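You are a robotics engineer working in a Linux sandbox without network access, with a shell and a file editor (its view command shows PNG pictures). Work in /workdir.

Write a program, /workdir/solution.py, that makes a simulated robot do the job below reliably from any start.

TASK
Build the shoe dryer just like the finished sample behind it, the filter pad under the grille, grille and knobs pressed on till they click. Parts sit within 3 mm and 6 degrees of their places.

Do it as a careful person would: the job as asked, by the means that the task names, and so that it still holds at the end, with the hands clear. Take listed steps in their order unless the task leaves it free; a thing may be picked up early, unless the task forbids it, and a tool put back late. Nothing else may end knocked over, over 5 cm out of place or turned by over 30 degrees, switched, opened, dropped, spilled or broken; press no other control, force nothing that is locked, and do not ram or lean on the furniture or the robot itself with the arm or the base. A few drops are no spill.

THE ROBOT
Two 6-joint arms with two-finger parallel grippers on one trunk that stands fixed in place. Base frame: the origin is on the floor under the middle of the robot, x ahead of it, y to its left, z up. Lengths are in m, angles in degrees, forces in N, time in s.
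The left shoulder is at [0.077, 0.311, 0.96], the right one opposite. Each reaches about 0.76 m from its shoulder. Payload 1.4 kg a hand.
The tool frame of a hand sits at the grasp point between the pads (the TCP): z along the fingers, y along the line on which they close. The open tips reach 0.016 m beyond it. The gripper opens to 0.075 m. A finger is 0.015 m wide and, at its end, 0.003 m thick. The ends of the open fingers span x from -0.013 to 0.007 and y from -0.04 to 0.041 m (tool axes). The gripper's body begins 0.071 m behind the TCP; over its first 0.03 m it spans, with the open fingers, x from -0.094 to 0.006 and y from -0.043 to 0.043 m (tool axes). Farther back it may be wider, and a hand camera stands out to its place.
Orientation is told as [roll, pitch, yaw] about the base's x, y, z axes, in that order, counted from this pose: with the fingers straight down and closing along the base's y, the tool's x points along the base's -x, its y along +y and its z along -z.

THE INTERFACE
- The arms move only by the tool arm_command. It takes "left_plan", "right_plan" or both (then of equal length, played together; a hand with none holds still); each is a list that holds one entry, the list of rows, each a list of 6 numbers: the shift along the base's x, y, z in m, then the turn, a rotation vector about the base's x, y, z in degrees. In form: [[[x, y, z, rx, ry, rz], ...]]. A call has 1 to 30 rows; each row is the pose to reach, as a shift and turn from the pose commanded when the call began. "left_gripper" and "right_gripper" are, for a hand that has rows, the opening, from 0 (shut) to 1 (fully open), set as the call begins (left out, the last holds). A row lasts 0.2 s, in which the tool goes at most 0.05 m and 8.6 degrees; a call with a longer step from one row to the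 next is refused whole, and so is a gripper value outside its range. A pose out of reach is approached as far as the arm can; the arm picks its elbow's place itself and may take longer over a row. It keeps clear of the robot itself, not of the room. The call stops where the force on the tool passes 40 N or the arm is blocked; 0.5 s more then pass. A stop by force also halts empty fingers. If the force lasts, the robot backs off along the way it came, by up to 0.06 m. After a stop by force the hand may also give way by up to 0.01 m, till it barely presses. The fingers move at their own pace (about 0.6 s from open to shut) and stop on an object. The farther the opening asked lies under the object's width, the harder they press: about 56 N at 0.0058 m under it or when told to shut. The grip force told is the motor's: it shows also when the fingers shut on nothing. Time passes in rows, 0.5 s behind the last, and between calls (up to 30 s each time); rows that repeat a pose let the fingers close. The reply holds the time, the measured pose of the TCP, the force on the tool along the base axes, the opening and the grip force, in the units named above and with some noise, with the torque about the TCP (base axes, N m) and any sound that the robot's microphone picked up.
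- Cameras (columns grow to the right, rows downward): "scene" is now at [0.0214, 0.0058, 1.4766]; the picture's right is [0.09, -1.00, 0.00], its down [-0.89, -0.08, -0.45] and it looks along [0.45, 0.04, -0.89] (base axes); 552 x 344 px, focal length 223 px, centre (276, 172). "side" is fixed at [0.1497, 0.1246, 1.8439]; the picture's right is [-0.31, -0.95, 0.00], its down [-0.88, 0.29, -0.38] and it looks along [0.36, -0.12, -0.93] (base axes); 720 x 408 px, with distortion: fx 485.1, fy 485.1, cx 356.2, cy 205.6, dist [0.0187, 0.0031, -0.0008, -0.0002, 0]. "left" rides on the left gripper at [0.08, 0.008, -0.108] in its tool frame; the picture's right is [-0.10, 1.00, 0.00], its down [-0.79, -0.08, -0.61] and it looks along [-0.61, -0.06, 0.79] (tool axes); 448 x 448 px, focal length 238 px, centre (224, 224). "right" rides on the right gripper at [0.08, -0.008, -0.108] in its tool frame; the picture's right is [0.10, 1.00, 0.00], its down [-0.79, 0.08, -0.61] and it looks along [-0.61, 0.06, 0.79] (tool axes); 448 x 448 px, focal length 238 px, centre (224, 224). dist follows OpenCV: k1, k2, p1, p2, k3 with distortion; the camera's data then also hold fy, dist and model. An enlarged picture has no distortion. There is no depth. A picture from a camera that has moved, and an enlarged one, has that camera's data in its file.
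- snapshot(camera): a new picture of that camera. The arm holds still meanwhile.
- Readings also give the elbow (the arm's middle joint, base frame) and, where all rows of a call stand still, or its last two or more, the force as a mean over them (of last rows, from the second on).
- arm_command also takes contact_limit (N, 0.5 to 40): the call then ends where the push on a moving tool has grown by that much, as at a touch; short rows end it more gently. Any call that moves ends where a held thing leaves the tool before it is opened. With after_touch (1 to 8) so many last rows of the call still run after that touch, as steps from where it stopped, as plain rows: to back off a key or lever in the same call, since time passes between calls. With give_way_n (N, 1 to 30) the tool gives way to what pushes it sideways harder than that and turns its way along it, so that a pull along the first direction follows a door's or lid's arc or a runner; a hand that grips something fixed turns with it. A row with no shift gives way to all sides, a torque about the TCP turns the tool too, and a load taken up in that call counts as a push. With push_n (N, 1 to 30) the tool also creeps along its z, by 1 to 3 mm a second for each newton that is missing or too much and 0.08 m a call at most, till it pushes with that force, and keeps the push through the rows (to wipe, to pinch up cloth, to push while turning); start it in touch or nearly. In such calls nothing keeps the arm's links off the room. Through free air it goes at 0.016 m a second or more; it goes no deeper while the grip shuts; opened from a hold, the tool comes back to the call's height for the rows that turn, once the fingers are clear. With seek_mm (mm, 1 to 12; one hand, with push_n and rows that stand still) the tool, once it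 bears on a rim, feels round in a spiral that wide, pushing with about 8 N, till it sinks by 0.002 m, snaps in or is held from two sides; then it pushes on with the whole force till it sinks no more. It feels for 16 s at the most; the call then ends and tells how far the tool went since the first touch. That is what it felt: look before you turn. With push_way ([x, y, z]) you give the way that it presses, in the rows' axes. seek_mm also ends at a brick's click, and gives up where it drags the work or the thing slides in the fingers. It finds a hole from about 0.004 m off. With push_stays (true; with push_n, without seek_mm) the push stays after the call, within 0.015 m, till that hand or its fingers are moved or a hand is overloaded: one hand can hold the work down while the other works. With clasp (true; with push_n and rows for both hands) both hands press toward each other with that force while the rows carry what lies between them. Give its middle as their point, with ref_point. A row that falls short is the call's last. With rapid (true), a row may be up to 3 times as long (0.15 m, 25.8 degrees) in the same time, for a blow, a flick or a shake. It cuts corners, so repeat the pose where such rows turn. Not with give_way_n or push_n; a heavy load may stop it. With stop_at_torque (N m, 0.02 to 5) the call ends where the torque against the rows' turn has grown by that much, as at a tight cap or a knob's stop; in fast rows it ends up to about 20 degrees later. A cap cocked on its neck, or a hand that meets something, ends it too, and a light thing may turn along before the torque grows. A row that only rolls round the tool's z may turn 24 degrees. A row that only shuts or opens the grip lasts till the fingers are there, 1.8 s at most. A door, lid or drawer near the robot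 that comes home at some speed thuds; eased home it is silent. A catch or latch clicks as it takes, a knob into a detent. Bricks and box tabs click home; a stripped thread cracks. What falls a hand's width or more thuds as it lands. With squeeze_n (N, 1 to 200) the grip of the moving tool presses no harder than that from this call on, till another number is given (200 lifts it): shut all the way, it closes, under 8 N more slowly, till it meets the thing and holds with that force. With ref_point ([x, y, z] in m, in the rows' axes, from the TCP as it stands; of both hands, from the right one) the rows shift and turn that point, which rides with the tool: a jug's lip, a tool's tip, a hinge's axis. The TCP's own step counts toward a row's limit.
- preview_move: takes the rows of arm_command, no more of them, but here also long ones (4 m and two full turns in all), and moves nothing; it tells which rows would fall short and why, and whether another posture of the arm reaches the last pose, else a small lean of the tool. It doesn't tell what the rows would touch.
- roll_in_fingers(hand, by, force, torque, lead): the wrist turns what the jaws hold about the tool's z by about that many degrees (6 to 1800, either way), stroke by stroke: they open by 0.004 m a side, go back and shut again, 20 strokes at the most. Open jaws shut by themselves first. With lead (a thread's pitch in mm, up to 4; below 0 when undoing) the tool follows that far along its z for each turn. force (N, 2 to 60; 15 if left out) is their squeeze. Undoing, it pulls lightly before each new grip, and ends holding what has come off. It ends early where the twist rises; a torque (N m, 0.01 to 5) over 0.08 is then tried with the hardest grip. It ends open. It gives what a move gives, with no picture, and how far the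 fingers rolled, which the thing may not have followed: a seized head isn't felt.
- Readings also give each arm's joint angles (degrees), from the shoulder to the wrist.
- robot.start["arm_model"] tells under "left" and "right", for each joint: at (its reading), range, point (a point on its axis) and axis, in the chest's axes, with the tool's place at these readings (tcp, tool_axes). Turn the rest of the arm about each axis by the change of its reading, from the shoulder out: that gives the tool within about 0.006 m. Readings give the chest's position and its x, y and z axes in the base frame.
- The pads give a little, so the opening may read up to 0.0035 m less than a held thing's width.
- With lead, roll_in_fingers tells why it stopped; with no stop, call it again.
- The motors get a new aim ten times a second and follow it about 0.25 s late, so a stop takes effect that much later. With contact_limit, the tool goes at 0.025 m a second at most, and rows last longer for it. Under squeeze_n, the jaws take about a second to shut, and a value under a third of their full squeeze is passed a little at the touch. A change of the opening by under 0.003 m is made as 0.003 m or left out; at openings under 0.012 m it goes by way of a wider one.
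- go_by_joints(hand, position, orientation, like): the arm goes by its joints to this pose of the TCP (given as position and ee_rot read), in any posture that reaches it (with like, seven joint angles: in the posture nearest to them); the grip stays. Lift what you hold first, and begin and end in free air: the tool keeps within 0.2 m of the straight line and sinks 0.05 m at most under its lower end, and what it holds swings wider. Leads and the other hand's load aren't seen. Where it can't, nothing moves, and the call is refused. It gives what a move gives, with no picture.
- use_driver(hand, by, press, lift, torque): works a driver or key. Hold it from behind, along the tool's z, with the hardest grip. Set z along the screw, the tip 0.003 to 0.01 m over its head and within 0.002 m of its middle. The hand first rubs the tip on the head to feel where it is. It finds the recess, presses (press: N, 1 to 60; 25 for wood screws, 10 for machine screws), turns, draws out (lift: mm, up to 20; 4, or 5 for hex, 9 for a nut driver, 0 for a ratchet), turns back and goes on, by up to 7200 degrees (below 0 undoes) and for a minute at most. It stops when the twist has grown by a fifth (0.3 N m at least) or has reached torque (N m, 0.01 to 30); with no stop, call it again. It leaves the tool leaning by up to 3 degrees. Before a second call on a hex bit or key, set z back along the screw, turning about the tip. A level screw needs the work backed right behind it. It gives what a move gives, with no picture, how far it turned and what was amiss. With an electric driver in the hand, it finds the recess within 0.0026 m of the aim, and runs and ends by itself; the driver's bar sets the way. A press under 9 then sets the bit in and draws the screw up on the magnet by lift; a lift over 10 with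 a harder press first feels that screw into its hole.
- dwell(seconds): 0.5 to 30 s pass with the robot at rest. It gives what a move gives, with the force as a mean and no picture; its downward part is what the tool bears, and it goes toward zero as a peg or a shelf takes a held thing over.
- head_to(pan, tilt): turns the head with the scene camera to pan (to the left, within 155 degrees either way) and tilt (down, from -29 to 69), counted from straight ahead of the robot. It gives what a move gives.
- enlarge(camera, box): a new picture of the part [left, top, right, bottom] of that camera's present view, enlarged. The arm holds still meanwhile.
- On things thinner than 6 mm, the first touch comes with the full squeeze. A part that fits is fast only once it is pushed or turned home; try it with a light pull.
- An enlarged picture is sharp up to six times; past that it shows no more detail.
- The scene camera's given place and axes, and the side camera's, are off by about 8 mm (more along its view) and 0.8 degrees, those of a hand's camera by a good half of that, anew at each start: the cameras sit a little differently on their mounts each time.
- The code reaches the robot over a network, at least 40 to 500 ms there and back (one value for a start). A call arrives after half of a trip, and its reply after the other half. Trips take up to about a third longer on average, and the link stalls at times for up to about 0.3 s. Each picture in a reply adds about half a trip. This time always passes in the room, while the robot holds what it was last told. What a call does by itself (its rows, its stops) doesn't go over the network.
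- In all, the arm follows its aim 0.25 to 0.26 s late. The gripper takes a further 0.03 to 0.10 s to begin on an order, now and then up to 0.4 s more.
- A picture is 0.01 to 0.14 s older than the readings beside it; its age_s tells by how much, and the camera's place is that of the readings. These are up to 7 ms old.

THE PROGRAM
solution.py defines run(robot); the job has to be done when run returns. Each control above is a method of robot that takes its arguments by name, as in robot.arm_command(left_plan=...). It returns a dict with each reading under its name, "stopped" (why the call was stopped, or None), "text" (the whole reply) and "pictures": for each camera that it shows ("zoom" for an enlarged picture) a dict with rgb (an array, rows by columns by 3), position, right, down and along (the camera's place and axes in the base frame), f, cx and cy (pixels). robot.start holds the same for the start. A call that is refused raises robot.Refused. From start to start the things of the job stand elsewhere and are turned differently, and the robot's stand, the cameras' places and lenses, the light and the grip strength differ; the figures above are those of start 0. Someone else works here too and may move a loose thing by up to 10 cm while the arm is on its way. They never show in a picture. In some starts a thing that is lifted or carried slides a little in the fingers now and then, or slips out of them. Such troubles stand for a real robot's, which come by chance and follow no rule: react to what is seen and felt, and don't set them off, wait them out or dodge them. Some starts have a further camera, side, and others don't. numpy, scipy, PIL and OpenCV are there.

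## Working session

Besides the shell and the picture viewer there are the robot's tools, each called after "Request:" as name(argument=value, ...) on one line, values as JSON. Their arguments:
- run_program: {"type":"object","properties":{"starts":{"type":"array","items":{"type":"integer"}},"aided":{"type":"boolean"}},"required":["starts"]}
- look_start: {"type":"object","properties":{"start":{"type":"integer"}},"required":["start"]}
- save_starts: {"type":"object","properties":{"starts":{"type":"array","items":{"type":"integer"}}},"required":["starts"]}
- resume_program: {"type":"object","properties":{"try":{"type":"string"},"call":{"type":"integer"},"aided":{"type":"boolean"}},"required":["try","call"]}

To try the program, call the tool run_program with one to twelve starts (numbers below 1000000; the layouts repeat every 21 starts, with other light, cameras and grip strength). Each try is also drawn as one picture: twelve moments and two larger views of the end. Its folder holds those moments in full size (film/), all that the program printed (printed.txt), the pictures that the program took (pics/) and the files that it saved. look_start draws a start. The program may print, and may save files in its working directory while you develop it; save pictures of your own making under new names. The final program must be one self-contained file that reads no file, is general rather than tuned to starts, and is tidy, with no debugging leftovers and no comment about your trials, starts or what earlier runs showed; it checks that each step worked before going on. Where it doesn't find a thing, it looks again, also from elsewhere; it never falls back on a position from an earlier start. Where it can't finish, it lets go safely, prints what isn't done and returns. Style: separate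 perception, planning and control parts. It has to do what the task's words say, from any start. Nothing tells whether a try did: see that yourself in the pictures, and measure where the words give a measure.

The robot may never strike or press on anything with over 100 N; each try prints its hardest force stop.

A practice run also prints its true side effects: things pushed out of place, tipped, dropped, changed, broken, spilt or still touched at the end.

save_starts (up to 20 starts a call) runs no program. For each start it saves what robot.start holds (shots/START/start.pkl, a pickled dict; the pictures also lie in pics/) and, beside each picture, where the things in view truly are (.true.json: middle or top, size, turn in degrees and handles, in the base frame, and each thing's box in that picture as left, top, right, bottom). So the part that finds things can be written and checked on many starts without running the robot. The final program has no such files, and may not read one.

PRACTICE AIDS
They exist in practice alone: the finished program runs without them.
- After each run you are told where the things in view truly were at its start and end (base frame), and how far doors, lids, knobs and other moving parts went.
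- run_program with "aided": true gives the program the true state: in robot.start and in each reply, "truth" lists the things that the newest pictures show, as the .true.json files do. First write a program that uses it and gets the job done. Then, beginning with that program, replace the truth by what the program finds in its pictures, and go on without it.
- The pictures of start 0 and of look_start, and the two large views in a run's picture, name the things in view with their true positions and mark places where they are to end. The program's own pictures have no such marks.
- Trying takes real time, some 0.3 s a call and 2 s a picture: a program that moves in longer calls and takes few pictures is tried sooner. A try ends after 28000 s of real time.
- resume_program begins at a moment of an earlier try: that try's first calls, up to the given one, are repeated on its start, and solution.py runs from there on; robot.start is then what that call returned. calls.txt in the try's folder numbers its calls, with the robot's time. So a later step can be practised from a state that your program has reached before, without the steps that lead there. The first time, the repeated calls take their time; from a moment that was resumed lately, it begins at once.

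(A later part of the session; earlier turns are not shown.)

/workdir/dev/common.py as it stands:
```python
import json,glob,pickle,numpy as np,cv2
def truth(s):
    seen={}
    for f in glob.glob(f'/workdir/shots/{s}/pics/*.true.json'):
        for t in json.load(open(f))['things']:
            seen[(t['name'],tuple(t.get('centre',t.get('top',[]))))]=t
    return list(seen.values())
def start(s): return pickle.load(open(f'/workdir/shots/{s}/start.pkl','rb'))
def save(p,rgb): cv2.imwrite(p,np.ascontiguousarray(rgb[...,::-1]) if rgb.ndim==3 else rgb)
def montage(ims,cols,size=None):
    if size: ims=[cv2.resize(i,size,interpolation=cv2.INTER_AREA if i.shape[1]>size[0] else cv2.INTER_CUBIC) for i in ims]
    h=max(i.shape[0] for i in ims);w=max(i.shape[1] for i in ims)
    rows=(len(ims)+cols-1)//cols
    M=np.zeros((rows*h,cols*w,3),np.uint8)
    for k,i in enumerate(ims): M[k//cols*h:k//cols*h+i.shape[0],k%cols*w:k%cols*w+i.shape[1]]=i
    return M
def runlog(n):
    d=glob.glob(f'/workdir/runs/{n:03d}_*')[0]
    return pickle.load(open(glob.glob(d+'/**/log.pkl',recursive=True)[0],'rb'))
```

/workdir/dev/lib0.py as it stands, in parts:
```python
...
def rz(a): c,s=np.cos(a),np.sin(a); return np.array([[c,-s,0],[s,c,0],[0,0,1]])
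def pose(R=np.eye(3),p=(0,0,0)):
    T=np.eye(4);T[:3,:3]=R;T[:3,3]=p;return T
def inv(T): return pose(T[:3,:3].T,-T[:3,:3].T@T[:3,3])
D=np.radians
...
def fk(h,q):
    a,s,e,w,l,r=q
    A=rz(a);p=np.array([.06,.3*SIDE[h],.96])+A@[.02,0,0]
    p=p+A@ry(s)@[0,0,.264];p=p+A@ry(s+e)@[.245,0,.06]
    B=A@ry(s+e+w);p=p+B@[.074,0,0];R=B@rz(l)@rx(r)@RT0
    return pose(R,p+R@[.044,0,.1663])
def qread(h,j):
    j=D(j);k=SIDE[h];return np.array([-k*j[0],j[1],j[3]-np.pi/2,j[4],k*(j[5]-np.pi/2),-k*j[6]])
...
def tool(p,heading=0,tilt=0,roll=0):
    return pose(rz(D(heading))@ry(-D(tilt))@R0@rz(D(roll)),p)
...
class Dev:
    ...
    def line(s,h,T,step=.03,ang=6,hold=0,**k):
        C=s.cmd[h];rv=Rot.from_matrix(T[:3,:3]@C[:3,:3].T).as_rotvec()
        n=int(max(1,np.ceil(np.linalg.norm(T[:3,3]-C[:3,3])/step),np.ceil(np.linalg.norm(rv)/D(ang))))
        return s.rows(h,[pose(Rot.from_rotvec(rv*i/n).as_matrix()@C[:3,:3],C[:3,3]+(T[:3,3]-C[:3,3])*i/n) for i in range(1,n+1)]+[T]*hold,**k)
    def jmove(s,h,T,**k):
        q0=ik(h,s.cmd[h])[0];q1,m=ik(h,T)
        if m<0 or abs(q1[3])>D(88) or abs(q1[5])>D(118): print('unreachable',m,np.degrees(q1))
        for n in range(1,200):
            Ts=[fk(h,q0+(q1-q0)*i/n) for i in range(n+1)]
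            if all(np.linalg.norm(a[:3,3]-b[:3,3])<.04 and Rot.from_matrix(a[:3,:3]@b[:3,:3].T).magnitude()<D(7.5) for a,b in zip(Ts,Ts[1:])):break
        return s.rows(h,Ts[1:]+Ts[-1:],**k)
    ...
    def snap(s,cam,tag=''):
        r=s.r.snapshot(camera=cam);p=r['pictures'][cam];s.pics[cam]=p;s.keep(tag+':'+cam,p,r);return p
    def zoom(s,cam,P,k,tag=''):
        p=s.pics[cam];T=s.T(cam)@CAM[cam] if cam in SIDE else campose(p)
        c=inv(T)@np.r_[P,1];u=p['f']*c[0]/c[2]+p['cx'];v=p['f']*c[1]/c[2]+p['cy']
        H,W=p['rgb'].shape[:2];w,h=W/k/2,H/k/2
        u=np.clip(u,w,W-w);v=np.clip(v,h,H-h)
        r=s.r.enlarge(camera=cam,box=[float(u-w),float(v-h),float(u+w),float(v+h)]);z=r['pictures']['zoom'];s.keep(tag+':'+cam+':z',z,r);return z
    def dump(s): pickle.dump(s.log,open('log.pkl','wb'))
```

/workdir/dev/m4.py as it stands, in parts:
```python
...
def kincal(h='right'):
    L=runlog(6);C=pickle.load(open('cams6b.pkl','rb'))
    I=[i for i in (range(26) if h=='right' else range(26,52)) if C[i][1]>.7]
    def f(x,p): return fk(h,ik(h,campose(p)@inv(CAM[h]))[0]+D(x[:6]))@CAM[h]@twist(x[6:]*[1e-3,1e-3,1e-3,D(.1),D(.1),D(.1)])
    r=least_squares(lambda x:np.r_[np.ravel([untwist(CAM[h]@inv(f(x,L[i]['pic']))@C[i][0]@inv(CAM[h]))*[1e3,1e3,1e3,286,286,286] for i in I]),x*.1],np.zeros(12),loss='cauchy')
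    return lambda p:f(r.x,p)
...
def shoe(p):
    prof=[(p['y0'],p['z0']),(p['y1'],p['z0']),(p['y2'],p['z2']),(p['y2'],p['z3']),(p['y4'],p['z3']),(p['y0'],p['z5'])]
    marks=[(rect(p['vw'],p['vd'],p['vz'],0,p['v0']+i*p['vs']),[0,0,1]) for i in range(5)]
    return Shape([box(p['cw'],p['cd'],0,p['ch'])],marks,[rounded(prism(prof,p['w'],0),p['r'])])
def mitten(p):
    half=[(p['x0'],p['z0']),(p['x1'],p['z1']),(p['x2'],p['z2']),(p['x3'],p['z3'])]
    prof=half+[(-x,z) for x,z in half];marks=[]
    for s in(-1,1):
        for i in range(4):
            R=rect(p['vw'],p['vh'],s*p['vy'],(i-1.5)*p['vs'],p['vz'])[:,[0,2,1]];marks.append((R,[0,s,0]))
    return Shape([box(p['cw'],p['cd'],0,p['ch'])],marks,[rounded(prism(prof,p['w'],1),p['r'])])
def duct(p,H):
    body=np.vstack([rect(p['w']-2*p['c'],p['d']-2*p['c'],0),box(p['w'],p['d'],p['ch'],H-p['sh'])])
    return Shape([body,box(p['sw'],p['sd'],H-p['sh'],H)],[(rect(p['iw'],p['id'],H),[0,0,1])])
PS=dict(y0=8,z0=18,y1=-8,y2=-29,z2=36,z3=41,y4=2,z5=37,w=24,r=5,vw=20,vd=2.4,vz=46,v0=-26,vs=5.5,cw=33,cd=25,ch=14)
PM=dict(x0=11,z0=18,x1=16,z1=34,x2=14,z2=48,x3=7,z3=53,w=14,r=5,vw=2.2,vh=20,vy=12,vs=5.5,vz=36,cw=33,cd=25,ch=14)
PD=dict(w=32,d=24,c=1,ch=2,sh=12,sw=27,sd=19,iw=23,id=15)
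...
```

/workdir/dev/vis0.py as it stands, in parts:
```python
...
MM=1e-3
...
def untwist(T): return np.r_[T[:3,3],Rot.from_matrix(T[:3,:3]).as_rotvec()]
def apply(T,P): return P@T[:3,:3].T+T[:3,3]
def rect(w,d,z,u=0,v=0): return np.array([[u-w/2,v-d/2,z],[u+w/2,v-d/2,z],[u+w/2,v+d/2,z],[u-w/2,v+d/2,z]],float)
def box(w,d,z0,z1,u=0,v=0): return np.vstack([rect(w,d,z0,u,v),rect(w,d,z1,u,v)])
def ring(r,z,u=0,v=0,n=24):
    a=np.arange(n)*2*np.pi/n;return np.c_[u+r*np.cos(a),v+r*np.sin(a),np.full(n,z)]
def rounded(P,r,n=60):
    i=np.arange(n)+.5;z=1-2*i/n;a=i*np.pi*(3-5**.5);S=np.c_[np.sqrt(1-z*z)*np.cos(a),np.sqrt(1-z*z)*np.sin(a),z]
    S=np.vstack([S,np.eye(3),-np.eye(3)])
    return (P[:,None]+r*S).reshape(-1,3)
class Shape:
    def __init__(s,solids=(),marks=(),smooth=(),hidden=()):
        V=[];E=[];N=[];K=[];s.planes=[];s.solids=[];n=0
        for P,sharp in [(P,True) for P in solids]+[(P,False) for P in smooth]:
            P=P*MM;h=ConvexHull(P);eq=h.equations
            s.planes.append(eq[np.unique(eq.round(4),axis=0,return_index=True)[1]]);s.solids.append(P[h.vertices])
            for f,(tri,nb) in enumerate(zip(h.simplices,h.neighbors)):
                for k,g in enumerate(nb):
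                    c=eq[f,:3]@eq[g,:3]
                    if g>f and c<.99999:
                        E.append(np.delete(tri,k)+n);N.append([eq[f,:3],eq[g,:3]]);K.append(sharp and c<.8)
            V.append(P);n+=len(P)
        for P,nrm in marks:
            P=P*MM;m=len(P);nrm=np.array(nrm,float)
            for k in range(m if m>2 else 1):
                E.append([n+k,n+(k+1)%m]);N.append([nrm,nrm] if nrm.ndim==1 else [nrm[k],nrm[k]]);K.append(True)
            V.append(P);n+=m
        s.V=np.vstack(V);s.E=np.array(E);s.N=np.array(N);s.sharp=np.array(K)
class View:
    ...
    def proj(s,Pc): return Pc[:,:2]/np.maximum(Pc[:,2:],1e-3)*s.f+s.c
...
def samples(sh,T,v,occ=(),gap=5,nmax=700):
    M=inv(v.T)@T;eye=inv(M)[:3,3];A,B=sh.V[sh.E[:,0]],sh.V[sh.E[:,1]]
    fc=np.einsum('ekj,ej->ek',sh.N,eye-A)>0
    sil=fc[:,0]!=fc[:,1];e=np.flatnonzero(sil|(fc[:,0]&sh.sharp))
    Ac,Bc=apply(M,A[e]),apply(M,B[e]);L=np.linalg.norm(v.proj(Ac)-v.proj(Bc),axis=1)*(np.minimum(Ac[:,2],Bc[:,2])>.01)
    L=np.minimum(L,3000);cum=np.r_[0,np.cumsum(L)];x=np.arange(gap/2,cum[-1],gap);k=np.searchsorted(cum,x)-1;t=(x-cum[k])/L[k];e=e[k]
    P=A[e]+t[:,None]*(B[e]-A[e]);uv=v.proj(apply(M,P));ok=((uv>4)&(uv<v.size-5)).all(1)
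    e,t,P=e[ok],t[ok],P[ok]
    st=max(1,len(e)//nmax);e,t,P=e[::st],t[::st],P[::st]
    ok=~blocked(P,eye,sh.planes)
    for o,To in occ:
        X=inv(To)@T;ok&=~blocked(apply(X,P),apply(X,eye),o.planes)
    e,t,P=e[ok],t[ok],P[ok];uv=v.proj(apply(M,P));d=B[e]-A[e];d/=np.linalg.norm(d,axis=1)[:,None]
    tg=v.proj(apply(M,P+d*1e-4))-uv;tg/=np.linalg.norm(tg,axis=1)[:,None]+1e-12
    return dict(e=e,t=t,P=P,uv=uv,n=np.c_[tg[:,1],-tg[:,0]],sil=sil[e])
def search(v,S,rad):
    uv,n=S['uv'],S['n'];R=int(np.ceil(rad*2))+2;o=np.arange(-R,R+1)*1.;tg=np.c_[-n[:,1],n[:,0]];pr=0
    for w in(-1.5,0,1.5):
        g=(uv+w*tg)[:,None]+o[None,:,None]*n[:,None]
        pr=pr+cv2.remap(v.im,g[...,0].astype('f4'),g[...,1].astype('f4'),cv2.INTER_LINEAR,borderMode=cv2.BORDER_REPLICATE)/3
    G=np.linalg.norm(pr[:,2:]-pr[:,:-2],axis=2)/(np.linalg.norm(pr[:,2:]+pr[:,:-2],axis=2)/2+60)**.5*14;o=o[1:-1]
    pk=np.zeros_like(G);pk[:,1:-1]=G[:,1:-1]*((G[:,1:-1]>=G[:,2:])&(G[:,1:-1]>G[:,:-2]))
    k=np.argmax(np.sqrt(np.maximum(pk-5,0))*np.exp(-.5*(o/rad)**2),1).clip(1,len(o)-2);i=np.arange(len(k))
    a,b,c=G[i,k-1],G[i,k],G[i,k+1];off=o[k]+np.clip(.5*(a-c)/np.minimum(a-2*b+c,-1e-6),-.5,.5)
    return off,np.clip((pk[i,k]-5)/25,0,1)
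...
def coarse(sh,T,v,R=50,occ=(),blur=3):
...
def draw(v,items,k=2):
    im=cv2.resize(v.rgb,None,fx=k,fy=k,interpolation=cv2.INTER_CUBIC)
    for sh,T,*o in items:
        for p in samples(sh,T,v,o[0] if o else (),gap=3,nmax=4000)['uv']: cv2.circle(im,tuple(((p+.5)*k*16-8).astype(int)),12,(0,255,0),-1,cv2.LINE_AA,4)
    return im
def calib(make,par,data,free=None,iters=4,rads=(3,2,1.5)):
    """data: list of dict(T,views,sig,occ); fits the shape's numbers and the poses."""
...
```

View /workdir/v/a.png

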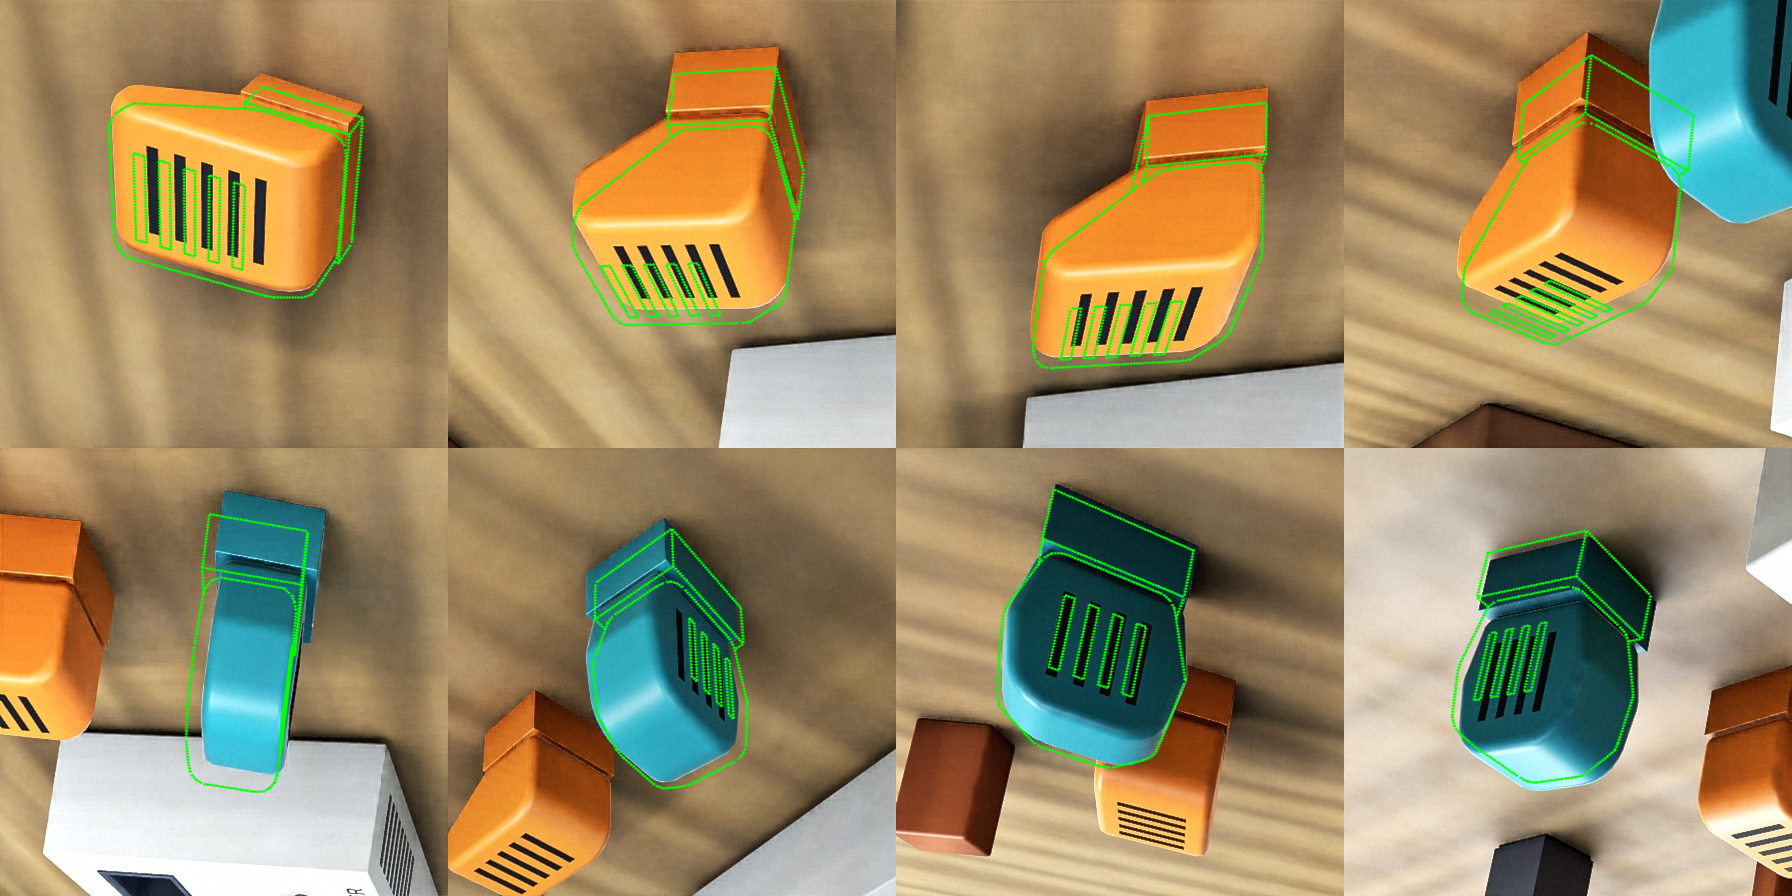

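```bash
cd /workdir/dev; python3 - <<'EOF'
s=open('vis0.py').read()
s=s.replace("        for P,nrm in marks:\n            P=P*MM;m=len(P);nrm=np.array(nrm,float)\n",
"        n0=len(E)\n        for P,nrm in marks:\n            P=P*MM;m=len(P);nrm=np.array(nrm,float)\n            if np.cross(P[1]-P[0],P[2]-P[1])@nrm<0:P=P[::-1]\n")
s=s.replace("s.sharp=np.array(K)","s.sharp=np.array(K);s.mark=np.arange(len(E))>=n0")
s=s.replace("sil=sil[e])","sil=sil[e],mark=sh.mark[e])")
s=s.replace("    pk=np.zeros_like(G)","    G=np.where(S['mark'][:,None]&((pr[:,2:]-pr[:,:-2]).sum(2)>0),0,G)\n    pk=np.zeros_like(G)")
open('vis0.py','w').write(s)
EOF
cat > m5.py <<'EOF'
from m4 import *
import sys
VV=pickle.load(open('views7.pkl','rb'));V={k:[View(p,T) for p,T in vs] for k,vs in VV.items()}
def run(make,par,T,vs,fixed=(),occ=()):
    data=[];sig=[.004]*3+[D(.5)]*3
    for v in vs:
        T1,_=coarse(make(par),T,v,28,blur=3)
        data.append(dict(T=T1,T0=T,views=[v],sig=sig,occ=occ))
    free=[k for k in par if k not in fixed]
    calib(make,par,data,free,iters=4,rads=(8,6,4));calib(make,par,data,free,iters=6,rads=(4,3,2));calib(make,par,data,free,iters=4)
    print('offsets',np.mean([untwist(inv(T)@d['T']) for d in data],0)*[1e3,1e3,1e3,57,57,57],[round(float(d['F']['q']),2) for d in data])
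    return [draw(d['views'][0],[(make(par),d['T'],occ)],1) for d in data]
if __name__=='__main__':
    Tm=pose(rz(D(73)),[.472,-.196,.74]);PM.update(vs=6,cw=34,cd=26)
    b=run(mitten,PM,Tm,V['mitten'],['vy'][:0])
    PS.update(v0=-23,cw=34,cd=26)
    a=run(shoe,PS,pose(rz(D(82)),[.549,-.191,.74])@pose(p=[0,.0105,0]),V['shoe'],['vz'],[(mitten(PM),Tm)])
    save('/workdir/v/a.png',montage(a[1:5]+[b[i] for i in(0,3,4,7)],4))
EOF
python3 m5.py | grep -v '^q'
```

```text
{'x0': 14.08, 'z0': 17.88, 'x1': 17.59, 'z1': 35.36, 'x2': 14.82, 'z2': 50.04, 'x3': 9.51, 'z3': 54.44, 'w': 15.49, 'r': 3.05, 'vw': 2.34, 'vh': 22.99, 'vy': 11.03, 'vs': 5.92, 'vz': 37.29, 'cw': 33.17, 'cd': 25.74, 'ch': 15.7}
{'x0': 14.27, 'z0': 18.28, 'x1': 17.64, 'z1': 35.67, 'x2': 14.89, 'z2': 50.11, 'x3': 9.62, 'z3': 54.66, 'w': 15.4, 'r': 3.15, 'vw': 2.35, 'vh': 23.13, 'vy': 11.15, 'vs': 5.96, 'vz': 37.45, 'cw': 33.38, 'cd': 25.91, 'ch': 15.62}
{'x0': 14.24, 'z0': 18.31, 'x1': 17.6, 'z1': 35.58, 'x2': 14.88, 'z2': 49.96, 'x3': 9.54, 'z3': 54.57, 'w': 15.31, 'r': 3.2, 'vw': 2.35, 'vh': 23.09, 'vy': 11.14, 'vs': 5.96, 'vz': 37.37, 'cw': 33.45, 'cd': 25.88, 'ch': 15.48}
offsets [-0.6207  0.7758 -1.0177  0.4857  0.157   0.2866] [0.74, 0.96, 0.87, 0.96, 0.93, 0.95, 0.98, 0.94, 0.93]
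{'y0': 8.52, 'z0': 18.11, 'y1': -9.81, 'y2': -29.59, 'z2': 31.03, 'z3': 41.17, 'y4': 5.53, 'z5': 36.73, 'w': 26.56, 'r': 4.19, 'vw': 20.03, 'vd': 2.42, 'vz': 46, 'v0': -23.34, 'vs': 6.01, 'cw': 34.04, 'cd': 25.67, 'ch': 16.17}
{'y0': 9.34, 'z0': 17.71, 'y1': -10.08, 'y2': -29.6, 'z2': 30.69, 'z3': 41.87, 'y4': 5.9, 'z5': 37.47, 'w': 28.08, 'r': 3.13, 'vw': 19.86, 'vd': 2.4, 'vz': 46, 'v0': -22.95, 'vs': 5.96, 'cw': 33.81, 'cd': 25.74, 'ch': 16.22}
{'y0': 9.49, 'z0': 17.55, 'y1': -10.18, 'y2': -29.68, 'z2': 30.51, 'z3': 42.08, 'y4': 5.82, 'z5': 37.64, 'w': 28.43, 'r': 2.92, 'vw': 19.89, 'vd': 2.4, 'vz': 46, 'v0': -23.02, 'vs': 5.96, 'cw': 33.88, 'cd': 25.77, 'ch': 16.23}
offsets [-0.9047 -0.7194 -2.2951  0.1771  0.0849  0.065 ] [0.9, 0.86, 0.86, 0.88, 0.9, 0.96, 0.94, 0.88, 0.95]
```

View /workdir/v/a.png

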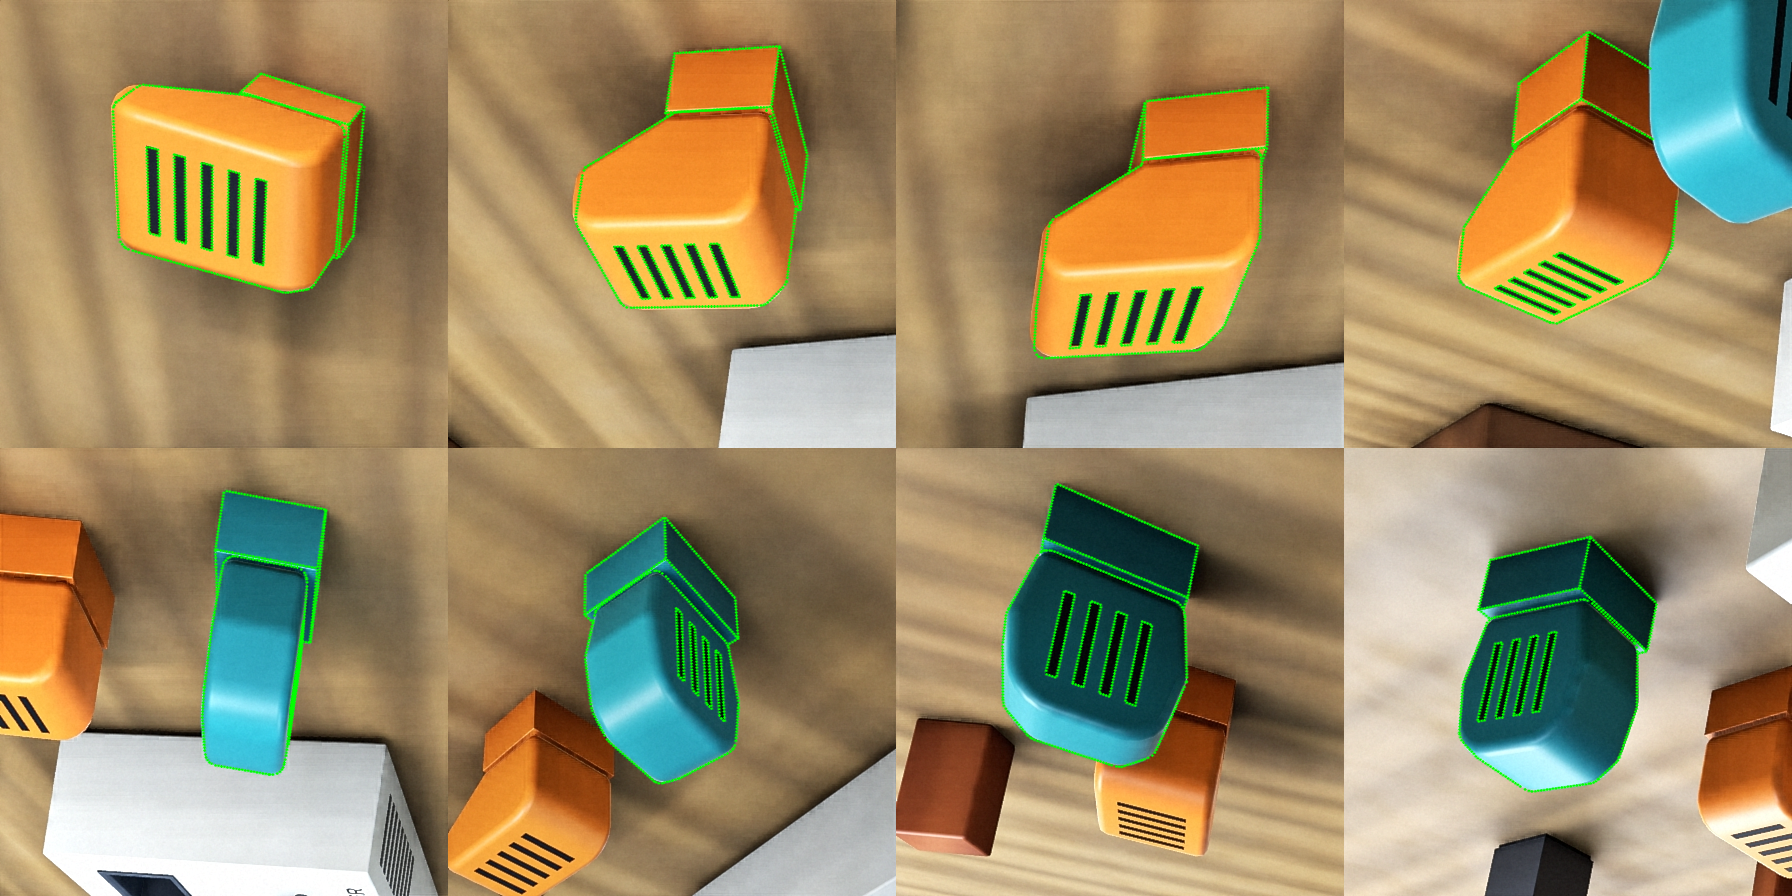

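```bash
cd /workdir/dev; sed -i "s/(p\['y2'\],p\['z3'\]),(p\['y4'\]/(p['y3'],p['z3']),(p['y4']/" m4.py; cat > m6.py <<'EOF'
from m5 import *
Tm=pose(rz(D(73)),[.472,-.196,.74])
PM={'x0': 14.24, 'z0': 18.31, 'x1': 17.6, 'z1': 35.58, 'x2': 14.88, 'z2': 49.96, 'x3': 9.54, 'z3': 54.57, 'w': 15.31, 'r': 3., 'vw': 2.4, 'vh': 23.09, 'vy': 11.14, 'vs': 6., 'vz': 37.37, 'cw': 33.45, 'cd': 25.88, 'ch': 15.48}
PS={'y0': 9.49, 'z0': 17.55, 'y1': -10.18, 'y2': -29.68,'y3':-31, 'z2': 30.51, 'z3': 42.08, 'y4': 5.82, 'z5': 37.64, 'w': 28.43, 'r': 3, 'vw': 20, 'vd': 2.4, 'vz': 46, 'v0': -23.02, 'vs': 6, 'cw': 33.88, 'cd': 25.77, 'ch': 16.23}
b=run(mitten,PM,Tm,V['mitten'],['r','vs','vw'])
a=run(shoe,PS,pose(rz(D(82)),[.549,-.191,.74])@pose(p=[0,.0105,0]),V['shoe'],['r','vs','vd','vw'],[(mitten(PM),Tm)])
ims=[a[1],a[3]]
ims+=run(lambda p:duct(p,94),PD,pose(rz(D(82)),[.558,-.366,.74]),V['short'])[::2]
ims+=run(lambda p:duct(p,134),dict(PD),pose(rz(D(-67)),[.343,-.328,.74]),V['long'])[1::2]
def block(p):
    r=p['r'];return Shape([],[],[rounded(box(p['w']-2*r,p['d']-2*r,r,p['h']-r),r)])
ims+=run(block,dict(w=16,d=28,h=45,r=1.5),pose(rz(D(17)),[.61,-.271,.74]),[V['cedar'][i] for i in(0,2,3)],['h'])[2:]
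ims+=run(block,dict(w=60,d=32,h=18,r=1.5),pose(rz(D(-42)),[.395,-.033,.74]),V['pad'],['w'])[:1]
def grille(p): return Shape([box(p['w'],p['d'],0,p['h'])],[(rect(p['iw'],p['id'],p['h']),[0,0,1])])
ims+=run(grille,dict(w=72,d=44,h=12,iw=58,id=30),pose(rz(D(-172)),[.384,.065,.74]),V['grille'],['w'])[:3]
def knob(p): return Shape([np.vstack([ring(p['r0'],0,n=32),ring(p['r1'],p['h'],n=32)])])
ims+=run(knob,dict(r0=14,r1=14,h=18),pose(rz(D(0)),[.339,-.163,.74]),V['timer'],['h'])[:1]
save('/workdir/v/a.png',montage(ims,4))
EOF
python3 m6.py | grep -v '^q' | grep -B1 offsets | grep -v '^--'
```

```text
{'x0': 14.43, 'z0': 18.23, 'x1': 17.83, 'z1': 35.74, 'x2': 15.05, 'z2': 50.19, 'x3': 9.6, 'z3': 54.89, 'w': 15.64, 'r': 3.0, 'vw': 2.4, 'vh': 23.17, 'vy': 11.16, 'vs': 6.0, 'vz': 37.47, 'cw': 33.53, 'cd': 25.92, 'ch': 15.52}
offsets [-0.5451  0.5557 -1.5196  0.5036  0.1548  0.2951] [0.75, 0.96, 0.87, 0.97, 0.93, 0.95, 0.97, 0.95, 0.95]
{'y0': 9.75, 'z0': 17.04, 'y1': -9.63, 'y2': -31.25, 'y3': -28.65, 'z2': 31.8, 'z3': 42.66, 'y4': 5.71, 'z5': 37.66, 'w': 28.06, 'r': 3, 'vw': 20, 'vd': 2.4, 'vz': 45.98, 'v0': -22.9, 'vs': 6, 'cw': 33.81, 'cd': 25.85, 'ch': 16.17}
offsets [-0.7701 -0.6128 -2.4759  0.3334  0.1091  0.0792] [0.93, 0.88, 0.92, 0.94, 0.9, 0.89, 0.97, 0.9, 0.9]
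{'w': 31.34, 'd': 23.6, 'c': 1.4, 'ch': 2.85, 'sh': 13.77, 'sw': 25.59, 'sd': 17.58, 'iw': 22.57, 'id': 14.52}
offsets [ 0.4831 -0.0411 -1.5353  0.3914  0.4248 -0.0835] [0.95, 0.75, 0.93, 0.96]
{'w': 31.35, 'd': 23.78, 'c': 1.09, 'ch': 2.72, 'sh': 13.69, 'sw': 22.77, 'sd': 18.01, 'iw': 22.7, 'id': 14.69}
offsets [ 0.9892 -1.1188 -0.6866 -0.7413  0.1521 -0.0309] [0.89, 0.89, 0.89, 0.93]
{'w': 15.88, 'd': 27.54, 'h': 45, 'r': 1.68}
offsets [-0.2592  1.4082 -1.7928 -0.1311  0.1764  0.0942] [0.98, 0.98, 0.98]
{'w': 60, 'd': 31.87, 'h': 17.76, 'r': 2.32}
offsets [-0.0641 -1.885   1.2124 -0.0618  0.1789  0.3245] [0.98, 0.96, 0.98, 0.99]
{'w': 72, 'd': 44.09, 'h': 11.5, 'iw': 58.16, 'id': 29.89}
offsets [-0.4948 -1.1852  1.2228 -0.4182 -0.3394 -0.068 ] [0.96, 0.94, 0.94, 0.87]
{'r0': 13.69, 'r1': 13.68, 'h': 18}
offsets [-0.8541 -1.3496 -1.3432 -0.1171  0.2947 -0.0038] [0.92, 0.93, 0.92, 0.9]
```

View /workdir/v/a.png

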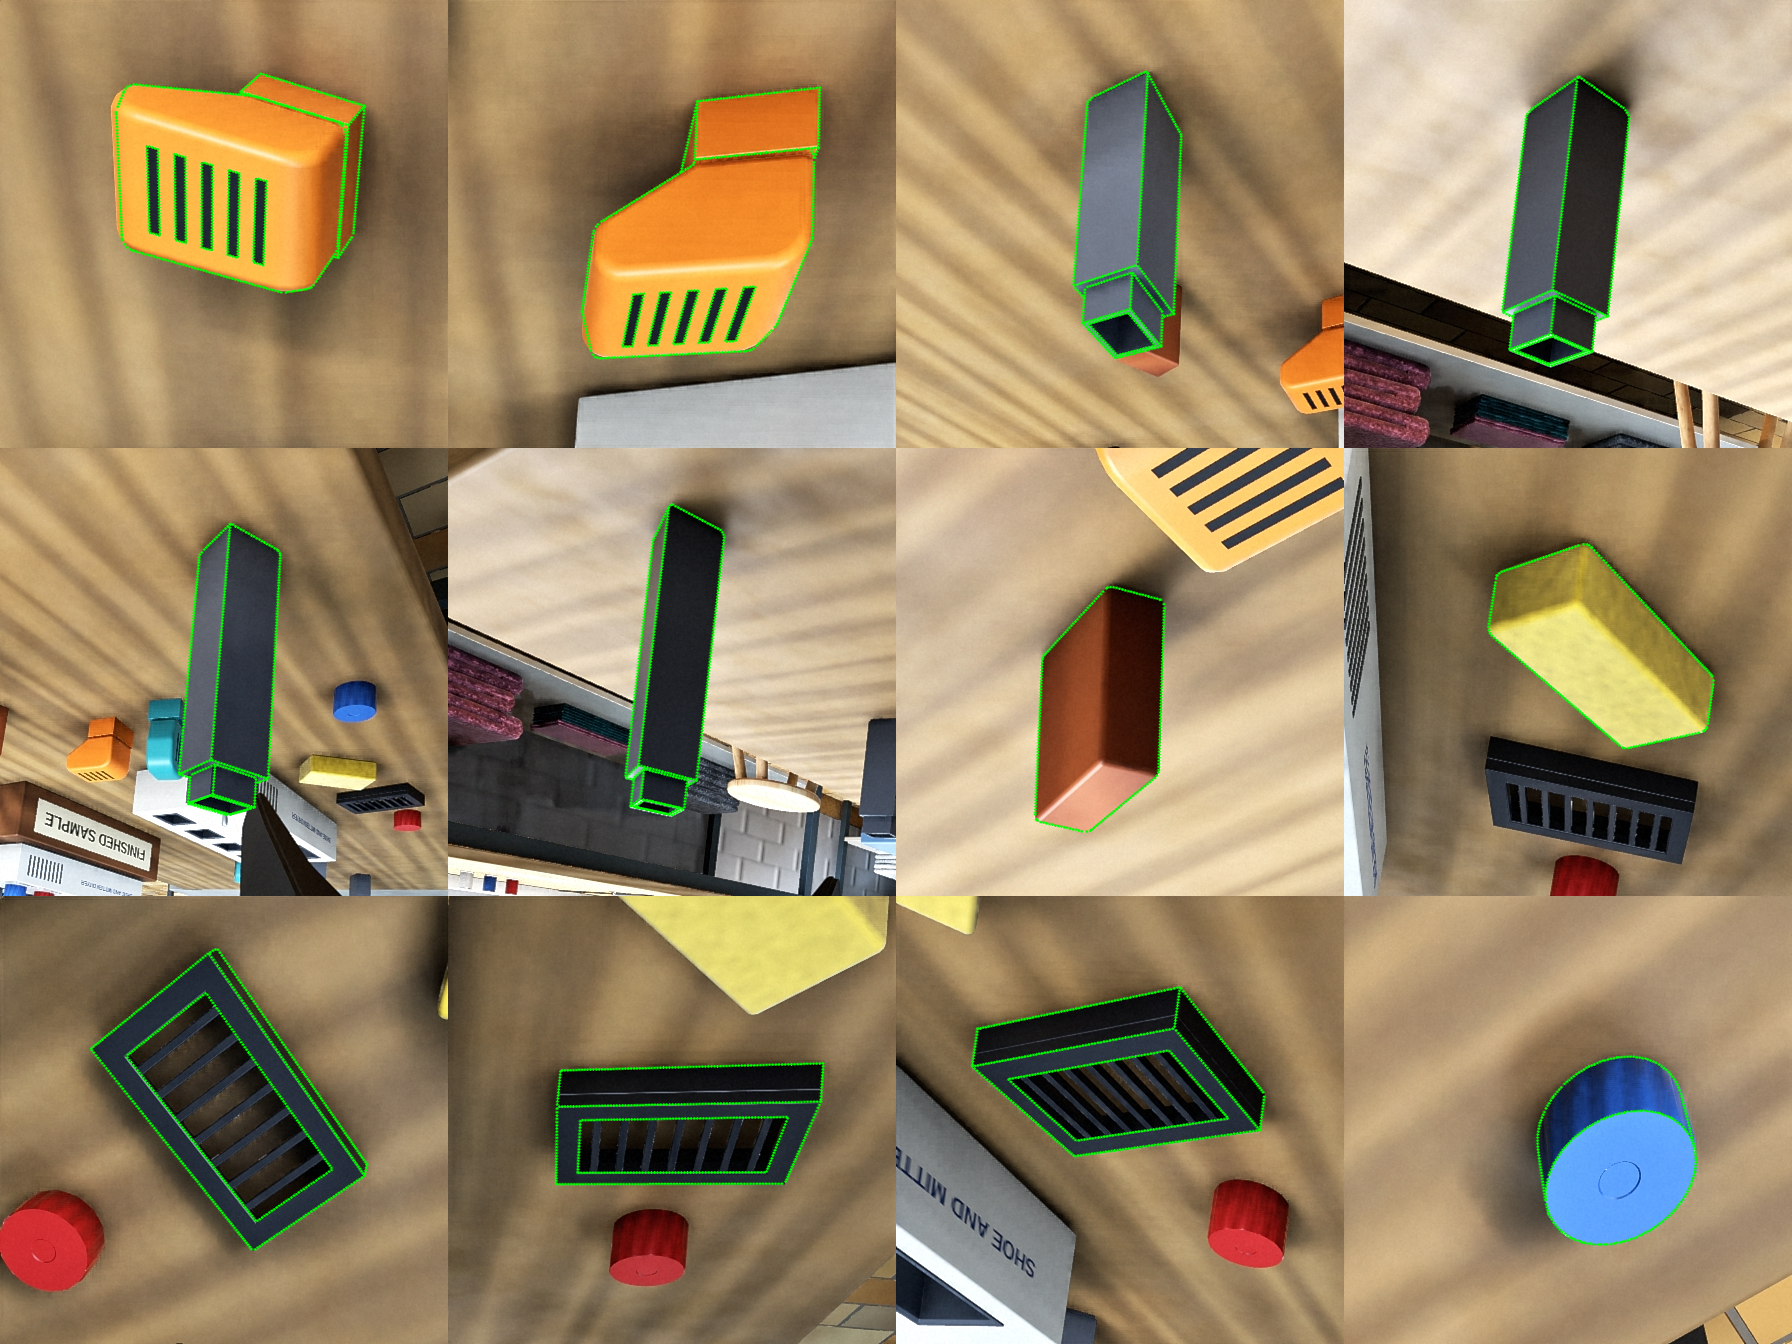

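```bash
cd /workdir/dev; cat > e4.py <<'EOF'
def run(robot):
    d=Dev(robot);h='right'
    d.jmove(h,tool([.40,-.02,.95],heading=20,tilt=0))
    for g in (1,.5,0):
        d.line(h,d.cmd[h],hold=4,grip=g);T=d.T(h)
        d.snap(h,f'own{g}')
        for s in((-1,1) if g else (0,)): d.zoom(h,(T@[0,s*g*.0375,-.008,1])[:3],5,f'own{g}')
    d.line(h,d.cmd[h],hold=4,grip=1)
    d.snap('scene')
    # hand seen from the head, flat in front of it, at several rolls
    for roll in (-90,-45,0,45,90):
        T=tool([.47,.06,1.02],heading=65,tilt=85,roll=roll);d.jmove(h,T)
        d.zoom('scene',(d.T(h)@[0,0,-.09,1])[:3],2.2,f'roll{roll}');d.zoom('scene',(d.T(h)@[-.02,0,-.03,1])[:3],5,f'roll{roll}')
    d.dump()
EOF
cat lib0.py e4.py > ../solution.py
```

```text
(no output)
```

Request:
run_program(starts=[0])

```text
start 0: the program ran to its end; ended at 34 s after 29 calls; force stops 0; side effects: none; picture: runs/008_start0/film.png
truly, at the start (base frame, m): long duct middle [0.531, 0.485, 0.807], turned 52.0 degrees; long duct middle [0.343, -0.328, 0.807], turned -67.0 degrees; short duct middle [0.517, 0.231, 0.787], turned -39.0 degrees; short duct middle [0.558, -0.366, 0.787], turned 82.0 degrees; shoe nozzle middle [0.549, -0.191, 0.763], turned 82.0 degrees; shoe nozzle middle [0.576, 0.348, 0.763], turned 89.0 degrees; mitten nozzle middle [0.627, 0.24, 0.769], turned 59.0 degrees; mitten nozzle middle [0.472, -0.196, 0.769], turned 73.0 degrees; filter pad middle [0.395, -0.033, 0.749], turned -42.0 degrees; cedar block middle [0.61, -0.271, 0.762], turned 17.0 degrees; filter grille middle [0.384, 0.065, 0.746], turned -172.0 degrees; heat knob middle [0.375, 0.139, 0.749], turned -58.0 degrees; timer knob middle [0.339, -0.163, 0.749],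 turned -98.0 degrees
truly, at the end (base frame, m): long duct middle [0.531, 0.485, 0.807], turned 52.0 degrees; long duct middle [0.343, -0.328, 0.807], turned -67.0 degrees; short duct middle [0.517, 0.231, 0.787], turned -39.0 degrees; short duct middle [0.558, -0.366, 0.787], turned 82.0 degrees; shoe nozzle middle [0.549, -0.191, 0.763], turned 82.0 degrees; shoe nozzle middle [0.576, 0.348, 0.763], turned 89.0 degrees; mitten nozzle middle [0.627, 0.24, 0.769], turned 59.0 degrees; mitten nozzle middle [0.472, -0.196, 0.769], turned 73.0 degrees; filter pad middle [0.395, -0.033, 0.749], turned -42.0 degrees; cedar block middle [0.61, -0.271, 0.762], turned 17.0 degrees; filter grille middle [0.384, 0.065, 0.746], turned -172.0 degrees; heat knob middle [0.375, 0.139, 0.749], turned -58.0 degrees; timer knob middle [0.339, -0.163, 0.749], turned -98.0 degrees; dryer base middle [0.52, 0.03, 0.771], turned -90.0 degrees
unreachable -0.0001229304666918729 [ 37.7292  63.5124 -76.2392 102.7268   0.      17.7292]
```

```bash
cd /workdir/dev; cat > m7.py <<'EOF'
from m4 import *
L=runlog(8);cam=kincal()
def grid(v,T,plane,val,rng1,rng2,k=5):
    a=np.arange(*rng1,1/k);b=np.arange(*rng2,1/k);A,B=np.meshgrid(a,b);P=np.zeros(A.shape+(3,))
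    ax=[i for i in range(3) if i!=plane];P[...,ax[0]]=A;P[...,ax[1]]=B;P[...,plane]=val
    uv=v.proj(apply(inv(v.T)@T,P.reshape(-1,3)*MM)).reshape(A.shape+(2,)).astype('f4')
    im=cv2.remap((255*(v.rgb/255.)**.6).astype('u1'),uv[...,0],uv[...,1],cv2.INTER_CUBIC)
    for x in range(rng1[0],rng1[1],10):
        X=(x-rng1[0])*k
        if x%20==0: cv2.line(im,(X,0),(X,im.shape[0]),(255,0,0),1);cv2.putText(im,str(x),(X+1,11),0,.4,(255,255,0))
    for x in range(rng2[0],rng2[1],10):
        X=(x-rng2[0])*k
        if x%20==0: cv2.line(im,(0,X),(im.shape[1],X),(255,0,0),1);cv2.putText(im,str(x),(1,X-1),0,.4,(255,255,0))
    return im
if __name__=='__main__':
    ims=[]
    for l in L:
        if l['tag'].startswith('roll'):
            T=fk('right',qread('right',l['read']['right_joint angles'])+D([.31,-.05,1.07,-1.13,.26,-2.6]));v=View(l['pic']);e=(inv(T)@v.T)[:3,3];print(l['tag'],e)
            if v.f<600:
                pl=0 if abs(e[0])>abs(e[1]) else 1
                ims.append(grid(v,T,pl,0 if pl==1 else -44,(-120,130),(-260,40),2))
    save('/workdir/v/a.png',montage(ims,3))
    save('/workdir/v/b.png',montage([(255*(l['pic']['rgb']/255.)**.6).astype('u1') for l in L if l['tag'].startswith('own')][:8],4))
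EOF
python3 m7.py
```

```text
roll-90:scene:z [-0.5739 -0.3473 -0.0428]
roll-90:scene:z [-0.5739 -0.3473 -0.0428]
roll-45:scene:z [-0.6529  0.1513 -0.0421]
roll-45:scene:z [-0.6529  0.1513 -0.0421]
roll0:scene:z [-0.3551  0.5688 -0.0499]
roll0:scene:z [-0.3551  0.5688 -0.0499]
roll45:scene:z [ 0.1486  0.6534 -0.0559]
roll45:scene:z [ 0.1486  0.6534 -0.0559]
roll90:scene:z [ 0.5617  0.3616 -0.0541]
roll90:scene:z [ 0.5617  0.3616 -0.0541]
```

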